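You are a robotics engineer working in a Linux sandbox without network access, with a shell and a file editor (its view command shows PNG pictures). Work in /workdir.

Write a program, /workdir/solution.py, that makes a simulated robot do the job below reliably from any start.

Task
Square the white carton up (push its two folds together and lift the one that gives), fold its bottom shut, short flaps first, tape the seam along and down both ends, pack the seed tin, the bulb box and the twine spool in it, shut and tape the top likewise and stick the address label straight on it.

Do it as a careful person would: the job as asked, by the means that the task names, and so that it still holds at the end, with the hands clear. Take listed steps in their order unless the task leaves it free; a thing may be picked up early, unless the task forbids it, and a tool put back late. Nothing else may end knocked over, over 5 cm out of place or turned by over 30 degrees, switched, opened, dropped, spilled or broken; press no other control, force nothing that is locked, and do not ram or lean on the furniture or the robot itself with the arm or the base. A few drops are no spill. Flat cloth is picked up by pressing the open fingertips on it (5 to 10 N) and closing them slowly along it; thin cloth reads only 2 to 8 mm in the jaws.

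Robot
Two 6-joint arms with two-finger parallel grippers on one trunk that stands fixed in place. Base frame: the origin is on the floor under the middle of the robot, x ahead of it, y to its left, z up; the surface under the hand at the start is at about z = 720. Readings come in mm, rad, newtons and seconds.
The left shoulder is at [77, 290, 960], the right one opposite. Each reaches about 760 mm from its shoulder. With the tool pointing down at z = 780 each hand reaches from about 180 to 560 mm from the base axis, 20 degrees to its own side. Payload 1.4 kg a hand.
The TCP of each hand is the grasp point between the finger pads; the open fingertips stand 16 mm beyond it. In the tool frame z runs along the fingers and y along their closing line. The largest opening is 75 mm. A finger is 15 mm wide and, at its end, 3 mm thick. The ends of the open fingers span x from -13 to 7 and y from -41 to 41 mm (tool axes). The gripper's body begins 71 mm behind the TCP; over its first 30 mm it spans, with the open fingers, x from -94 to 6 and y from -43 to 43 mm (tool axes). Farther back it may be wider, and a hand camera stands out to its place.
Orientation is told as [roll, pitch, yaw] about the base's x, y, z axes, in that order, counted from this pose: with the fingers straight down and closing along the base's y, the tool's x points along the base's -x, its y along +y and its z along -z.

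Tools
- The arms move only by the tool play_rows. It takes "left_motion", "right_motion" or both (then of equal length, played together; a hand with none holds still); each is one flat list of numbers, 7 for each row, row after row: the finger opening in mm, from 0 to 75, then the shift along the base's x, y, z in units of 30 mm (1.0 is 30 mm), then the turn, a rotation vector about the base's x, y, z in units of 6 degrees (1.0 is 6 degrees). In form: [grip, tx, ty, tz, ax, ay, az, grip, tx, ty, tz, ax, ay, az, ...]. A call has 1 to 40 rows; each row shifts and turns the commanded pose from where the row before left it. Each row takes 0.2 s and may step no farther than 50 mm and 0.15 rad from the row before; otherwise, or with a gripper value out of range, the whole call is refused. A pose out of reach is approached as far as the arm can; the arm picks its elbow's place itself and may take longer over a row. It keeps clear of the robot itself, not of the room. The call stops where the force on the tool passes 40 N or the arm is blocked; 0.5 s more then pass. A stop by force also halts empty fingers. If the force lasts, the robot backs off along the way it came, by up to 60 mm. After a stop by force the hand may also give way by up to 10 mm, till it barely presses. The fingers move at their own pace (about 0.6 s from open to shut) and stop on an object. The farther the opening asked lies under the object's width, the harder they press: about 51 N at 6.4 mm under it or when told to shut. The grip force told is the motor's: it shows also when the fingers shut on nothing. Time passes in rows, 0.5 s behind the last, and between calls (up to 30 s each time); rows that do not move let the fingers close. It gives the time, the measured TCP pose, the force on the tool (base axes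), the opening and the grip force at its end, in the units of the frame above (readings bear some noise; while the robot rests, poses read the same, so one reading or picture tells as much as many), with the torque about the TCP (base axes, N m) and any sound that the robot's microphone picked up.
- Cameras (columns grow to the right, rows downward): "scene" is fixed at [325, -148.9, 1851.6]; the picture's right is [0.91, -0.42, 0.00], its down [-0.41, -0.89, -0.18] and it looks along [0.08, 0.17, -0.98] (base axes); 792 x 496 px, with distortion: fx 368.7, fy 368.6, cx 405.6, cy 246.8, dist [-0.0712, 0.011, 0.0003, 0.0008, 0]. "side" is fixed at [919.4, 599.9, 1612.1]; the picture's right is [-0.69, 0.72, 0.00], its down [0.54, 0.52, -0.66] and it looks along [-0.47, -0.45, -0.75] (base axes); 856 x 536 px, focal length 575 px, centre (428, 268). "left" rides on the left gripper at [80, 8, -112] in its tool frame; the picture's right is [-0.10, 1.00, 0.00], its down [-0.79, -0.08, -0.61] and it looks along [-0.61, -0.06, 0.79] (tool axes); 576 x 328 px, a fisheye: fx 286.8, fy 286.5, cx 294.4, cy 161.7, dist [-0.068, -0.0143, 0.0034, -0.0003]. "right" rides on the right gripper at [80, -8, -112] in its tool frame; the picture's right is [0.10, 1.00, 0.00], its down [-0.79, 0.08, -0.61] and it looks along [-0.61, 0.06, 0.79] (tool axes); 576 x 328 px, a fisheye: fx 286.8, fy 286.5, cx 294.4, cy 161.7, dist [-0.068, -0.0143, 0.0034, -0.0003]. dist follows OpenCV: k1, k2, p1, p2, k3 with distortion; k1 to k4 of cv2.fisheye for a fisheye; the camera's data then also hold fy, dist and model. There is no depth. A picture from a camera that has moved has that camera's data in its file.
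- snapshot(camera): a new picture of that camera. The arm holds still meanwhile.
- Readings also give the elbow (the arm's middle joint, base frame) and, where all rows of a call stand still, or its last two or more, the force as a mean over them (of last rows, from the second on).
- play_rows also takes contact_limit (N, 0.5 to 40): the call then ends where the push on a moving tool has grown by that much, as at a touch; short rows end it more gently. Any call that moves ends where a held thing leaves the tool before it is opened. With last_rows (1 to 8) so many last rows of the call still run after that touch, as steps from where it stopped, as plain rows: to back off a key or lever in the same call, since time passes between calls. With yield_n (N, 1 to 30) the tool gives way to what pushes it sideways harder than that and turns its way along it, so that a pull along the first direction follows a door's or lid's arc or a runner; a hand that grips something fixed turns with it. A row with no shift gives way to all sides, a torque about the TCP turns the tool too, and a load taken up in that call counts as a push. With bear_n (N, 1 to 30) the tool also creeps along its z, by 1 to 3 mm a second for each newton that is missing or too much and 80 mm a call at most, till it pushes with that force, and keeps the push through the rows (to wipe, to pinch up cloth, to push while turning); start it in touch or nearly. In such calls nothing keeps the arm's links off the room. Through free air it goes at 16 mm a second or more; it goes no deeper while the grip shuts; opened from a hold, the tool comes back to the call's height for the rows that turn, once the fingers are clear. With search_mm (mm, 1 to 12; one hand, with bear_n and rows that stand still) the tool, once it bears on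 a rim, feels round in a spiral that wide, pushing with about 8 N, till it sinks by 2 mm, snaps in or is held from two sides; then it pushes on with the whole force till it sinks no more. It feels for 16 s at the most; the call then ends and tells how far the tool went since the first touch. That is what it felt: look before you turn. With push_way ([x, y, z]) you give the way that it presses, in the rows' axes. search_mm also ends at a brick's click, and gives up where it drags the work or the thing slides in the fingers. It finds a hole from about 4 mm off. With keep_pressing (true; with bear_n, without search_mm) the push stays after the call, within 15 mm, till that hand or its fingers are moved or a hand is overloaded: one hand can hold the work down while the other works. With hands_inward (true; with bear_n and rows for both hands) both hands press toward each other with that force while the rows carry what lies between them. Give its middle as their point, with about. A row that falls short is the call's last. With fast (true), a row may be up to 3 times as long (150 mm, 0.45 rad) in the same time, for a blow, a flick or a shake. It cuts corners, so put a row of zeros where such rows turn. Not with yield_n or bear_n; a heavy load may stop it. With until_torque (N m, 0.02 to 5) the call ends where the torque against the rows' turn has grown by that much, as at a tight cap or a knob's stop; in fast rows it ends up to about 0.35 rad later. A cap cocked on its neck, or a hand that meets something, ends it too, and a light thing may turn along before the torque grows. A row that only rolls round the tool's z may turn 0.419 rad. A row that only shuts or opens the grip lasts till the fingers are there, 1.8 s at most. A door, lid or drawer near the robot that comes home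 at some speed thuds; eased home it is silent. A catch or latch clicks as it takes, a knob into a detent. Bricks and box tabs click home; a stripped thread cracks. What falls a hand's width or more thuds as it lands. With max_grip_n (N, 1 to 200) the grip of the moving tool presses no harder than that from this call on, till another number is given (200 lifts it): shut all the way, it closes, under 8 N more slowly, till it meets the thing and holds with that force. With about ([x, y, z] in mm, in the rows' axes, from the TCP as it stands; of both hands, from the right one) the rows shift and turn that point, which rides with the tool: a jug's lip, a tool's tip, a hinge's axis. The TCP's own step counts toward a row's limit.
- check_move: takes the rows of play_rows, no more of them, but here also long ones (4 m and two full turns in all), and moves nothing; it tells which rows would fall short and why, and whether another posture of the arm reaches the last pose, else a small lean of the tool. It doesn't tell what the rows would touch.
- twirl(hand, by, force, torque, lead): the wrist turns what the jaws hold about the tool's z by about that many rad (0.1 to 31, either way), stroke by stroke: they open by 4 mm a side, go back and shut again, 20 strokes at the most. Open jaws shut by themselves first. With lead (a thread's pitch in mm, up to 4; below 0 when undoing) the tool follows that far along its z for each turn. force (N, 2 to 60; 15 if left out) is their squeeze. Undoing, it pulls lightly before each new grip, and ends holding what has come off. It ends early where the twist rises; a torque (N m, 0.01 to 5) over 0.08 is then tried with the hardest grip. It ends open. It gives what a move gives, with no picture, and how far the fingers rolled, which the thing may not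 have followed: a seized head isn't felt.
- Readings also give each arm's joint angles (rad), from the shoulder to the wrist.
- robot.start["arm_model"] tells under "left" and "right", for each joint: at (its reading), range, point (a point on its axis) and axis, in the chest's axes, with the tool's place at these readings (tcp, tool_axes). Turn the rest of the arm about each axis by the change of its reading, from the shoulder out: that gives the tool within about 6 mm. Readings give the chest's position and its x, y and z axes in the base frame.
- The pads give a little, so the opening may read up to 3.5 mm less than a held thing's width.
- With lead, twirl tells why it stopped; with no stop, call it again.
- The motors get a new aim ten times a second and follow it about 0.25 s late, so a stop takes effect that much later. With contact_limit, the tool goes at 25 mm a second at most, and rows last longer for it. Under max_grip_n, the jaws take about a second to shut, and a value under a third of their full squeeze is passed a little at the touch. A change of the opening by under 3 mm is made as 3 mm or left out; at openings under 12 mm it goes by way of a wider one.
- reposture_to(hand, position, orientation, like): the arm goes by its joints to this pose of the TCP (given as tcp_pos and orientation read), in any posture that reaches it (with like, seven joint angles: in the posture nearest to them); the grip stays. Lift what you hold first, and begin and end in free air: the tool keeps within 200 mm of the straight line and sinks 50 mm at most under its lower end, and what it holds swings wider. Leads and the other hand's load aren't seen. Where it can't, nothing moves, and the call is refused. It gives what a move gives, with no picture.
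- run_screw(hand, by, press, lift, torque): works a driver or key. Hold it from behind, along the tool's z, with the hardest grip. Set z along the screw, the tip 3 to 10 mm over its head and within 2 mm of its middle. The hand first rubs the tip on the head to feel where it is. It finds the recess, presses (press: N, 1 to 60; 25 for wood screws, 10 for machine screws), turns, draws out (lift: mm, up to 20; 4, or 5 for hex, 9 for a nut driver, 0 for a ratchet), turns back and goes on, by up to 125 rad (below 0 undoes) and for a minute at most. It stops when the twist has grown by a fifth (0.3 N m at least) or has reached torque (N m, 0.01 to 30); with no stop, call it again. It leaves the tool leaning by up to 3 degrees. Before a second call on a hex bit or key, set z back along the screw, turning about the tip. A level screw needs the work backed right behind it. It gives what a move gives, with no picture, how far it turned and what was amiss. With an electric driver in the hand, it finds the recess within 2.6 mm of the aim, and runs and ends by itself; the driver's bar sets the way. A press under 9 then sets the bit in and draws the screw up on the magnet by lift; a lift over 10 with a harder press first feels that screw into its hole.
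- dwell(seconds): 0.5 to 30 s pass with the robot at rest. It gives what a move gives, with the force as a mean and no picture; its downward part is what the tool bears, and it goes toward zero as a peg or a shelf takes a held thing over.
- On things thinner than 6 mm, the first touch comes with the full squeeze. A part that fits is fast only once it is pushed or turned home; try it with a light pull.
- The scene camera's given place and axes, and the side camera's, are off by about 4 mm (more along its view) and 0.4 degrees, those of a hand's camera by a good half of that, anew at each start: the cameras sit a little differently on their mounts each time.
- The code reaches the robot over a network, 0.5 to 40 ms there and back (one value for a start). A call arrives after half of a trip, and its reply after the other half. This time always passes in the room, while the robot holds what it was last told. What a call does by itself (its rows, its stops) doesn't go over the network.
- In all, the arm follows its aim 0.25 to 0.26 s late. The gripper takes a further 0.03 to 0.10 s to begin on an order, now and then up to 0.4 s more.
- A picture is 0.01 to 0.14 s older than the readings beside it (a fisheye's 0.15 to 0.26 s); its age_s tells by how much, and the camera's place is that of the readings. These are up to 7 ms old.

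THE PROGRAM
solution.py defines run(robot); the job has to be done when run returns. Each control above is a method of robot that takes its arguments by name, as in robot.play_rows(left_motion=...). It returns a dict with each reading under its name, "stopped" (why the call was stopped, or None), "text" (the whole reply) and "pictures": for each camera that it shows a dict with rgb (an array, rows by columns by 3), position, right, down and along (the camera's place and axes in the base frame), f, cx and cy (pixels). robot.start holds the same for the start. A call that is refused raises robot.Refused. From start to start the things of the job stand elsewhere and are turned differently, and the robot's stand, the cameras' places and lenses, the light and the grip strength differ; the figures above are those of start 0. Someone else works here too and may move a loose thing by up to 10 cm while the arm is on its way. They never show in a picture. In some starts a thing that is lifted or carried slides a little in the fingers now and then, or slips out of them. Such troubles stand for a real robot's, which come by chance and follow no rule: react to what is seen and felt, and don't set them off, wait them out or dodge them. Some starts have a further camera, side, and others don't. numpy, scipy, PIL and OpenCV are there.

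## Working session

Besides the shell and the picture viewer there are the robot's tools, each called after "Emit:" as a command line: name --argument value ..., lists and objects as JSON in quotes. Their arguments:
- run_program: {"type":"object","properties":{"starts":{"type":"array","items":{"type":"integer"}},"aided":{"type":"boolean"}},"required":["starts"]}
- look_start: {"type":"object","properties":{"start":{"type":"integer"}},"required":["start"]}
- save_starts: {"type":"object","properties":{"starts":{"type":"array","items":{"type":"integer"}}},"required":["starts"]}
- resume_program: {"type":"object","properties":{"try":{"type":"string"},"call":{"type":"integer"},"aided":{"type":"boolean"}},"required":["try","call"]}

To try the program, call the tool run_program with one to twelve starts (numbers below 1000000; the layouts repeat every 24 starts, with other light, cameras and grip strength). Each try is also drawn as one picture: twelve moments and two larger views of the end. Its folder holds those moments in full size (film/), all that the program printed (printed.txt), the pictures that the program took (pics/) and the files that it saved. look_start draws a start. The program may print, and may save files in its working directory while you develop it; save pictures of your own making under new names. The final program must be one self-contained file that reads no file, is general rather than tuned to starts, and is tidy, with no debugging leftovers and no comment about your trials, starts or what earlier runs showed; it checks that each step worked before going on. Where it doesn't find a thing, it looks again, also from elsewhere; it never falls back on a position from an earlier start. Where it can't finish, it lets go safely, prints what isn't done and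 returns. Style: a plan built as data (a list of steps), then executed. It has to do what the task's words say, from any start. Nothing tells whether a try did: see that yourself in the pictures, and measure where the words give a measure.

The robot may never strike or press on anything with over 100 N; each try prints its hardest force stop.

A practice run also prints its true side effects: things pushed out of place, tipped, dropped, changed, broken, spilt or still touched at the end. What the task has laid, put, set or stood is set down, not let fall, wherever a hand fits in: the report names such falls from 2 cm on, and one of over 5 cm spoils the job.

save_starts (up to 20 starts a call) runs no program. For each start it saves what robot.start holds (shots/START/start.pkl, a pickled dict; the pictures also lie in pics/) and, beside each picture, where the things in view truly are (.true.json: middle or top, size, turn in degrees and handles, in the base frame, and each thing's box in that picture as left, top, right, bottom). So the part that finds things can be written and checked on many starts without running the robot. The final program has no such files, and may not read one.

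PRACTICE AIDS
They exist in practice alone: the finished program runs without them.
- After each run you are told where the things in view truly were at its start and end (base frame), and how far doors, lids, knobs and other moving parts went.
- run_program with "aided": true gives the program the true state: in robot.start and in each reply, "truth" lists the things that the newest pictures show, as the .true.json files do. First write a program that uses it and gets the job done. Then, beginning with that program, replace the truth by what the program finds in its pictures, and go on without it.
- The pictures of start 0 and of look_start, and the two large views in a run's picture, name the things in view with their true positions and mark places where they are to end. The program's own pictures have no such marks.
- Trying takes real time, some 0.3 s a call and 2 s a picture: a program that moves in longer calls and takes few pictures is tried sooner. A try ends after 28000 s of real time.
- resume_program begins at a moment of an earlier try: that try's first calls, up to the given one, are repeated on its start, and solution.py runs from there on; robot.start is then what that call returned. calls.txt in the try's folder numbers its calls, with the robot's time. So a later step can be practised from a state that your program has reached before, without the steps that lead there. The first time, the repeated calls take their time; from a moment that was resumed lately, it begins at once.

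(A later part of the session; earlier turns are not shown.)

```bash
cd /workdir/dev; ./lg 097_start117 23 | grep -v hub | cut -c1-150 | head -16; ./tr 097_start117 636 672 | cut -c1-110
```

```text
[610] == 23
[611] see [552 510] -44 | red tape gun [545 515 749] y-45.0
[629] [491 62] 51.3 c 89 [80 46 77 49] [72] | bt=46 [491 63 728] y-129.0 lt=87
[633] [491 63] 50.9 c 93 [90 90 90 90] [47] | [491 62 728] y-128.0
[638] rise 2.6
[639] rise 3.1
[648] touch -1.3
[657] rise 3.4
[659] rise -6.0
[659] TROUBLE no tape comes off the gun ['tape:1816', 'whole_strip:1785', 'run_out:1735']
[673] [639 198] 42.0 c 98 [90 90 90 90] [37] | 
[673] taped 1.0
[674] see [552 511] -43 | red tape gun [544 516 749] y-44.0
[687] [643 201] 42.0 c 95 [90 90 90 90] [42] | 
[690] touch -10.0
[695] TROUBLE the tape gun has slid in the fingers ['tape:1816', 'whole_strip:1778', 'check_gun:1394']
638 roll_on 2 l [500 79 826] lag[-1 -2 1] a1 w22
 ['heard: rip, rip']
639 roll_on 2 l [545 139 827] lag[7 4 0] a1 w22
640 run_out 7 l [569 160 828] lag[-3 0 2] a1 w22
641 run_out 8 l [568 159 804] lag[-2 1 3] a0 w22
 ['heard: rip']
642 run_out 9 l [559 153 802] lag[3 2 5] a1 w22
 ['heard: rip, snap, rip']
643 run_out 14 l [561 152 766] lag[1 4 -6] a2 w22
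 ['heard: rip, snap']
644 run_out 15 l [562 157 766] lag[0 -2 -3] a2 w22
645 run_out 16 l [591 186 893] lag[-4 0 2] a1 w22
646 first_strip 18 r [435 -6 863] lag[6 5 7] a2 w36
647 whole_strip 6 r [501 -17 859] lag[1 -1 0] a1 w0
648 touch 2 r [502 -14 823] lag[1 -3 1] a8 w0
650 whole_strip 9 l [404 -46 884] lag[-1 3 1] a0 w22
653 whole_strip 11 l [422 -8 797] lag[-7 -19 11] a4 w22
654 whole_strip 12 l [423 -10 812] lag[-8 -18 10] a3 w22
655 whole_strip 13 l [414 -30 829] lag[-1 -1 4] a1 w22
656 whole_strip 14 l [437 -4 834] lag[-4 -1 -1] a1 w22
 ['heard: rip']
657 roll_on 2 l [433 -5 827] lag[0 0 0] a0 w22
658 whole_strip 16 l [410 17 808] lag[48 10 20] a8 w22
659 roll_on 2 l [534 139 811] lag[18 4 16] a3 w22
662 recover 8 l [533 139 813] lag[1 0 -2] a0 w22
663 recover 9 l [535 142 875] lag[-2 -3 7] a1 w22
664 recover 8 r [503 -12 821] lag[-1 -2 -10] a0 w0
665 recover 9 r [512 -62 850] lag[-3 -1 1] a0 w0
 ['heard: snap']
666 set_down 2 l [619 376 813] lag[-2 -1 1] a1 w22
667 set_down 3 l [615 375 760] lag[3 0 3] a1 w22
668 set_down 5 l [507 529 736] lag[1 -1 -5] a0 w22
669 set_down 9 l [513 533 800] lag[-4 -5 -2] a1 w50
670 recover 13 l [220 523 986] lag[-2 1 1] a1 w50 r [213 -533 997] lag[-3 -1 -3] a1 w0
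```

```bash
cd /workdir && wc -l dev/src/* && cat dev/src/00_head.py dev/src/20_arm.py
```

```text
  107 dev/src/00_head.py
   64 dev/src/10_camera.py
  101 dev/src/15_shapes.py
  391 dev/src/20_arm.py
  126 dev/src/30_flat.py
  132 dev/src/35_things.py
  141 dev/src/40_carton.py
  118 dev/src/50_job.py
  798 dev/src/55_steps.py
 1978 total
"""Set up a flat carton, pack it, tape it shut and label it, with two soft-jointed arms.

Lengths are in mm and angles in degrees (joint angles in rad). A pose is a 4 x 4 matrix.
"""
import re
from collections import namedtuple
from contextlib import suppress
from functools import lru_cache
from itertools import chain, product

import cv2
import numpy as np
from scipy import ndimage
from scipy.optimize import least_squares
from scipy.spatial.distance import cdist
from scipy.spatial.transform import Rotation

TABLE = 720.0
X, Y, Z = np.eye(3)
inverse = np.linalg.inv
norm = np.linalg.norm


class Failed(Exception):
    """A step did not work."""


# ---------------------------------------------------------------- geometry

def unit(vector):
    vector = np.asarray(vector, float)
    return vector / (norm(vector, axis=-1, keepdims=True) + 1e-12)


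def wrap(angle, period=360.0):
    return (angle + period / 2) % period - period / 2


def sin(angle):
    return np.sin(np.radians(angle))


def cos(angle):
    return np.cos(np.radians(angle))


def bearing(vector):
    return np.degrees(np.arctan2(vector[1], vector[0]))


def shift(x=0.0, y=0.0, z=0.0):
    pose = np.eye(4)
    pose[:3, 3] = x, y, z
    return pose


def rx(angle):
    c, s = cos(angle), sin(angle)
    return np.array([[1, 0, 0, 0], [0, c, -s, 0], [0, s, c, 0], [0, 0, 0, 1.0]])


def ry(angle):
    c, s = cos(angle), sin(angle)
    return np.array([[c, 0, s, 0], [0, 1, 0, 0], [-s, 0, c, 0], [0, 0, 0, 1.0]])


def rz(angle):
    c, s = cos(angle), sin(angle)
    return np.array([[c, -s, 0, 0], [s, c, 0, 0], [0, 0, 1, 0], [0, 0, 0, 1.0]])


def twist(six):
    """The pose made of a shift and a rotation vector."""
    pose = shift(*six[:3])
    pose[:3, :3] = cv2.Rodrigues(np.radians(np.asarray(six[3:], float)))[0]
< truncated lines 147-268 >
...(-40, 0, -105))):
            torque[:link] -= weight * self.jacobian(frames, carry(frames[link], place))[:link, 2]
        return torque * GIVE

    def true_pose(self, bent, errors=None):
        errors = self.errors if errors is None else errors
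        return shift(*errors[6:9]) @ self.links(bent + np.radians(errors[:6]))[6]

    def camera_pose(self, bent, errors=None):
        errors = self.errors if errors is None else errors
        return self.true_pose(bent, errors) @ nudged(self.mount, errors[9:15])

    def joints_for(self, pose):
        """The motor angles that truly bring the tool to a pose, and their margin."""
        q, margin = self.solve(shift(*-self.errors[6:9]) @ pose)
        q = q - np.radians(self.errors[:6]) - self.sag(q)
        return q, min(margin + 0.1, (q - JOINT_LOW).min(), (JOINT_HIGH - q).min(), q[2] - ELBOW_KINK - 0.2)

    def shape(self, q, opening):
        """The forearm, the wrist and the hand as balls."""
        frames = [shift(*self.errors[6:9]) @ frame for frame in self.links(q + np.radians(self.errors[:6]))]
        return np.vstack([moved(frames[2], FOREARM_SHAPE), moved(frames[4], WRIST_SHAPE),
                          moved(self.true_pose(q + self.sag(q)), np.vstack([hand_shape(opening), self.held]))])

    @property
    def bent(self):
        return self.joints + self.sag(self.joints) - BACKLASH * self.way

    @property
    def pose(self):
        """Where the tool is."""
        return self.true_pose(self.bent)

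    @property
    def goal(self):
        """Where the tool was last sent."""
        return self.true_pose(self.aim + self.sag(self.aim))

    @property
    def parked(self):
        return norm(self.aim - PARKED) < 0.01

    @property
    def tip(self):
        return carry(self.pose, self.point)

    @property
    def lag(self):
        """How far the fingertips are held back from their goal."""
        return carry(self.goal, self.point) - self.tip

    def view(self, target, heading, tilt, roll, distance):
        """The pose from which the hand's camera sees a point just ahead of the fingers."""
        hand = tool((0, 0, 0), heading, tilt, roll)
        eye = target - hand[:3, :3] @ unit([-0.42, 0, 0.9]) * distance
        return shift(*(eye - (hand @ self.mount)[:3, 3])) @ hand

    def ease(self, poses, opening, blocks):
        """How easily the arm takes some poses: the least of its room in mm and its joints' margin in 0.01 rad."""
        joints, margins = zip(*map(self.joints_for, poses))
        if min(margins) < 0:
            return 100 * min(margins) - 10
        return min(100 * min(margins), *(gap(self.shape(q, opening), blocks) for q in joints))

    def choose(self, options, poses, opening, blocks, enough=14):
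        """The first option whose poses come easily enough, or else the easiest."""
        best = (-np.inf, None)
        for option in options:
            best = max(best, (self.ease(poses(option), opening, blocks), option), key=lambda pair: pair[0])
            if best[0] >= enough:
                break
        if best[0] < -18:
            raise Failed(f"the {self.name} hand has no reach or no room")
        return best[1]

    def route(self, end, opening, blocks, other):
        """Eleven sets of joint angles that lead to others, clear of blocks and the other arm."""
        chance = np.random.default_rng(0)

        def room(q):
            balls = self.shape(q, opening)
            return min(gap(balls, blocks), apart(balls, other) - 10, norm(balls[7, :2] - self.base[:2]) - 70)

        def escape(q):
            """Short steps from a tight place into the open."""
            way = [q]
            for _ in range(4):
                if room(q) < 38:
                    steps = q + unit(chance.normal(size=(40, 6))) * [0.08, 0.08, 0.08, 0.12, 0.12, 0.1]
                    q = max([q, *steps.clip(JOINT_LOW + 0.03, JOINT_HIGH - 0.03)],
                            key=lambda step: room(step) + room((way[-1] + step) / 2))
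                way.append(q)
            return way
        out, back = escape(self.aim), escape(end)
        wanted, best = min(36, room(out[-1]), room(back[-1])) - 4, (-np.inf, None)
        for spread in np.linspace(0, 0.7, 200):
            via = chance.normal(size=6) * [0.7, 0.7, 0.7, 0.7, 0.7, 1] - [0, 0.8, 0.2, 0, 0, 0]
            via = np.clip((out[-1] + back[-1]) / 2 + spread * via, JOINT_LOW + [0.2, 0.2, 0.6, 0.1, 0.2, 0.1], JOINT_HIGH - 0.15)
            least = wanted
            for part, q in product(np.linspace(0.07, 1, 12), (out[-1], back[-1])):
                least = min(least, room(q + (via - q) * part))
                if least <= best[0]:
                    break
            else:
                best = least, via
                if least == wanted:
                    break
        if best[0] < min(8, wanted - 8):
            raise Failed(f"the {self.name} arm finds no free way")
        return np.array([*out, best[1], *back[::-1]])

    def leg(self, start, target, count):
        """Joint angles along a straight leg to a pose, or to other joint angles."""
        parts = np.arange(1, count + 1) / count
        if target.ndim == 1:
            return [start + (target - start) * part for part in parts]
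        origin = self.true_pose(start + self.sag(start))
        whole = difference(origin, target)
        path = [self.joints_for(nudged(origin, whole * part)) for part in parts]
        if min(margin for _, margin in path) < -0.12:
            raise Failed(f"the {self.name} hand cannot reach {target[:3, 3].round()}")
        return [q for q, _ in path]

    def command(self, stage):
        """The pose to ask for so that the joints, against friction and load, come to their angles and give a push."""
        frames = self.links(stage.q)
        torque = self.jacobian(frames, carry(frames[6], self.point)) @ stage.push
        friction = self.friction + self.trim[0] + GEARING * abs(torque - self.sag(stage.q) / GIVE)
        q = stage.q + friction * stage.way + self.trim[1] - DROOP + (torque - self.load_torque(frames)) / STIFFNESS
        return self.links(np.clip(q, JOINT_LOW + 0.01, JOINT_HIGH - 0.01))[6]

    def slackened(self, stage):
        """The stage with friction bearing part of the load, where the command is far enough off to seem blocked."""
        frames = self.links(stage.q)
        if self.load[0] < 2 or norm((self.command(stage) - frames[6])[:3, 3]) < 42:
            return stage
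        return stage._replace(way=0.4 * np.sign(self.load_torque(frames).round(2)))

    def follow(self, order, count):
        """The stages of one leg; the first only takes up the friction."""
        path = np.array([self.aim] + self.leg(self.aim, self.aim if order.to is None else order.to, count))
        pushes = np.linspace(self.push, self.push if order.to is None else order.push, count + 1)
        steps = np.diff(path, axis=0)
        self.aim, self.push = path[-1], pushes[-1]
        self.grip = self.grip if order.grip is None else float(order.grip)
        stages = []
        for q, came, goes, push in zip(path, [steps[0], *steps], [0, *steps[1:], 0], pushes):
            self.way = np.clip(self.way + came / np.radians(0.15), -1, 1)
            stages.append(Stage(q + LEAD * goes, self.way, push, self.grip))
        return stages

    def learn(self):
        """Trim the commands by what the joints lack of their aim, and set out for the rest."""
        lack = np.clip(self.aim - self.joints, -0.015, 0.015)
        lack *= abs(lack) > 0.0015
        self.trim = np.clip(self.trim + [lack * self.way / 2, lack * abs(self.way) / 2], -0.012, 0.012)
        self.way = np.where(lack, np.sign(lack), self.way)

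    def duration(self, order, speed):
        """The rows that a leg needs."""
        rows = 0 if order.grip is None else abs(order.grip - self.grip) / 25
        if order.to is not None:
            whole = difference(self.goal, order.to if order.to.ndim == 2 else self.true_pose(order.to))
            rows = max(rows, max(norm(whole[:3]), 3 * norm(whole[3:])) / (0.2 * speed))
        return int(np.ceil(rows))


class Rig:
    """Both arms and the cameras."""

    def __init__(self, robot):
        self.robot, self.heard = robot, ""
        self.left, self.right = self.arms = Arm("left", 1), Arm("right", -1)
        self.read(robot.start)
        for arm in self.arms:
            arm.aim, arm.sent = arm.joints, arm.links(arm.joints)[6]

    def read(self, reply):
        for arm in self.arms:
            arm.joints = np.delete(reply[arm.name + "_joint angles"], 2)
            arm.width = reply[arm.name + "_width"]
        self.heard += reply.get("heard") or ""
        return reply

    def wait(self, seconds=0.5):
        self.read(self.robot.dwell(seconds=seconds))

    def send(self, arm, q):
        """Command joint angles by an absolute order, so that the arm's command is known."""
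        pose = arm.links(q)[6]
        angles = Rotation.from_matrix((pose @ ry(180))[:3, :3]).as_euler("xyz")
        with suppress(self.robot.Refused):
            self.read(self.robot.reposture_to(hand=arm.name, position=pose[:3, 3].tolist(), orientation=angles.tolist(),
                                              like=np.insert(q, 2, 0).tolist()))
        arm.sent = pose

    def anchor(self, arm, q):
        self.send(arm, q)
        arm.aim, arm.way, arm.push = q, np.zeros(6), np.zeros(3)

    def move(self, *legs, speed=150.0, **options):
        """Play legs one after another.

        A leg maps arms to an Order or just its target, and may set its own "speed" in mm/s or least "rows".
        """
        moving = [arm for arm in self.arms if any(arm in leg for leg in legs)]
        stages = [stage for leg in legs for stage in self.stages(moving, leg, leg.get("speed", speed), leg is legs[0])]
        hitches = 0
        while stages:
            rows, numbers = self.call_rows(moving, stages)
            motions = {arm.name + "_motion": rows[:, i].ravel().tolist() for i, arm in enumerate(moving)}
            reply = self.read(self.robot.play_rows(**motions, **options))
            last = re.search(r"(?:out of reach|stopped in).*?row (\d+)", reply["text"])
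            reached = numbers[int(last[1]) - 1 if last else -1]
            hitches += bool(last)
            if reply["stopped"] or hitches > 3:
                for arm, stage in zip(moving, stages[reached]):
                    arm.grip = stage.grip
                for arm in self.arms:
                    self.anchor(arm, arm.joints)
                raise Failed(reply["stopped"] or "a pose is out of reach")
            for arm, stage in zip(moving, stages[reached]) if last else ():
                self.send(arm, arm.solve(arm.command(stage))[0])
            stages = stages[reached + 1:]

    @staticmethod
    def stages(moving, leg, speed, from_rest):
        """The stages of one leg for all moving arms, whose aims are brought up to date."""
        orders = [leg.get(arm, Order()) for arm in moving]
        orders = [order if isinstance(order, Order) else Order(order) for order in orders]
        count = max(leg.get("rows", 1), *(arm.duration(order, speed) for arm, order in zip(moving, orders)))
        ways = np.array([arm.way for arm in moving])
        stages = list(zip(*(arm.follow(order, count) for arm, order in zip(moving, orders))))
        turning = abs(ways - [stage.way for stage in stages[0]]).max() > 1
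        return stages if from_rest or turning else stages[1:]

    @staticmethod
    def call_rows(moving, stages):
        """The rows of one call, for as many stages as fit in, and the number of the stage that each row belongs to."""
        rows, numbers = [], []

        def add(stage):
            steps = np.array([difference(arm.sent, arm.command(own)) for arm, own in zip(moving, stage)])
            parts = int(max(norm(steps[:, :3], axis=1).max() / 49, norm(steps[:, 3:], axis=1).max() / 8.5)) + 1
            rows.extend([np.c_[[own.grip for own in stage], steps / parts / [30, 30, 30, 6, 6, 6]]] * parts)
            numbers.extend([number] * parts)
            for arm, step in zip(moving, steps):
                arm.sent = nudged(arm.sent, step)
        for number, stage in enumerate(stages):
            add(stage)
            if len(rows) >= 32:
                break
        slack = [arm.slackened(own) for arm, own in zip(moving, stage)]
        if any(a is not b for a, b in zip(slack, stage)):
            for ending in (stage, stage, slack):
                add(ending)
        return np.array(rows), numbers

    def travel(self, orders, blocks, speed=240.0):
        """Take hands through free air by their joints, together where they keep apart."""
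        ways = {arm: np.tile(arm.aim, (11, 1)) for arm in self.arms}
        for arm, order in orders.items():
            other, arm.trim = self.arms[arm is self.left], np.zeros((2, 6))
            end = order.to if order.to.ndim == 1 else arm.joints_for(order.to)[0]
            ways[arm] = arm.route(end.clip(JOINT_LOW + 0.03, JOINT_HIGH - 0.03), max(arm.grip, order.grip or 0), blocks,
                                  other.shape(ways[other][-1], other.grip))
        sweeps = [[arm.shape(q, 75) for q in np.linspace(way[:-1], way[1:], 5, axis=1).reshape(-1, 6)]
                  for arm, way in ways.items()]
        distances = [apart(*pair) for pair in zip(*sweeps)]
        together = min(distances) >= min(40, distances[0], distances[-1]) - 2
        for group in [orders] if together else [[arm] for arm in orders]:
            self.move(*({arm: Order(ways[arm][i], orders[arm].grip if i > 4 else None) for arm in group}
                        for i in range(1, 11) if i == 5 or any((ways[arm][i] != ways[arm][i - 1]).any() for arm in group)),
                      speed=speed)

    def shut(self, force, *arms):
        self.move({**{arm: Order(grip=0) for arm in arms}, "rows": 6}, max_grip_n=force)

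    def settle(self, *arms, within=1.2):
        """Bring hands that hang in free air closer to their goals."""
        for _ in range(4):
            self.wait()
            off = [arm for arm in arms if norm(arm.lag) > within]
            if not off:
                return
            for arm in off:
                arm.learn()
            self.move({arm: Order() for arm in off})

    def touch(self, arm, pose, force):
        """Land the fingertips gently, then press; tell how much higher than planned they rest."""
        self.move({arm: shift(z=15) @ pose}, {arm: shift(z=-2) @ pose, "speed": 25}, {arm: Order(pose, push=-force * Z), "rows": 3})
        return -arm.lag[2]

    def scene(self):
        return Picture(self.robot.snapshot(camera="scene")["pictures"]["scene"])

    def glance(self, *arms):
        """Pictures from hand cameras, once the arms have come to rest."""
        self.wait()
        return [Picture(self.robot.snapshot(camera=arm.name)["pictures"][arm.name], arm.camera_pose(arm.bent))
                for arm in arms]
```

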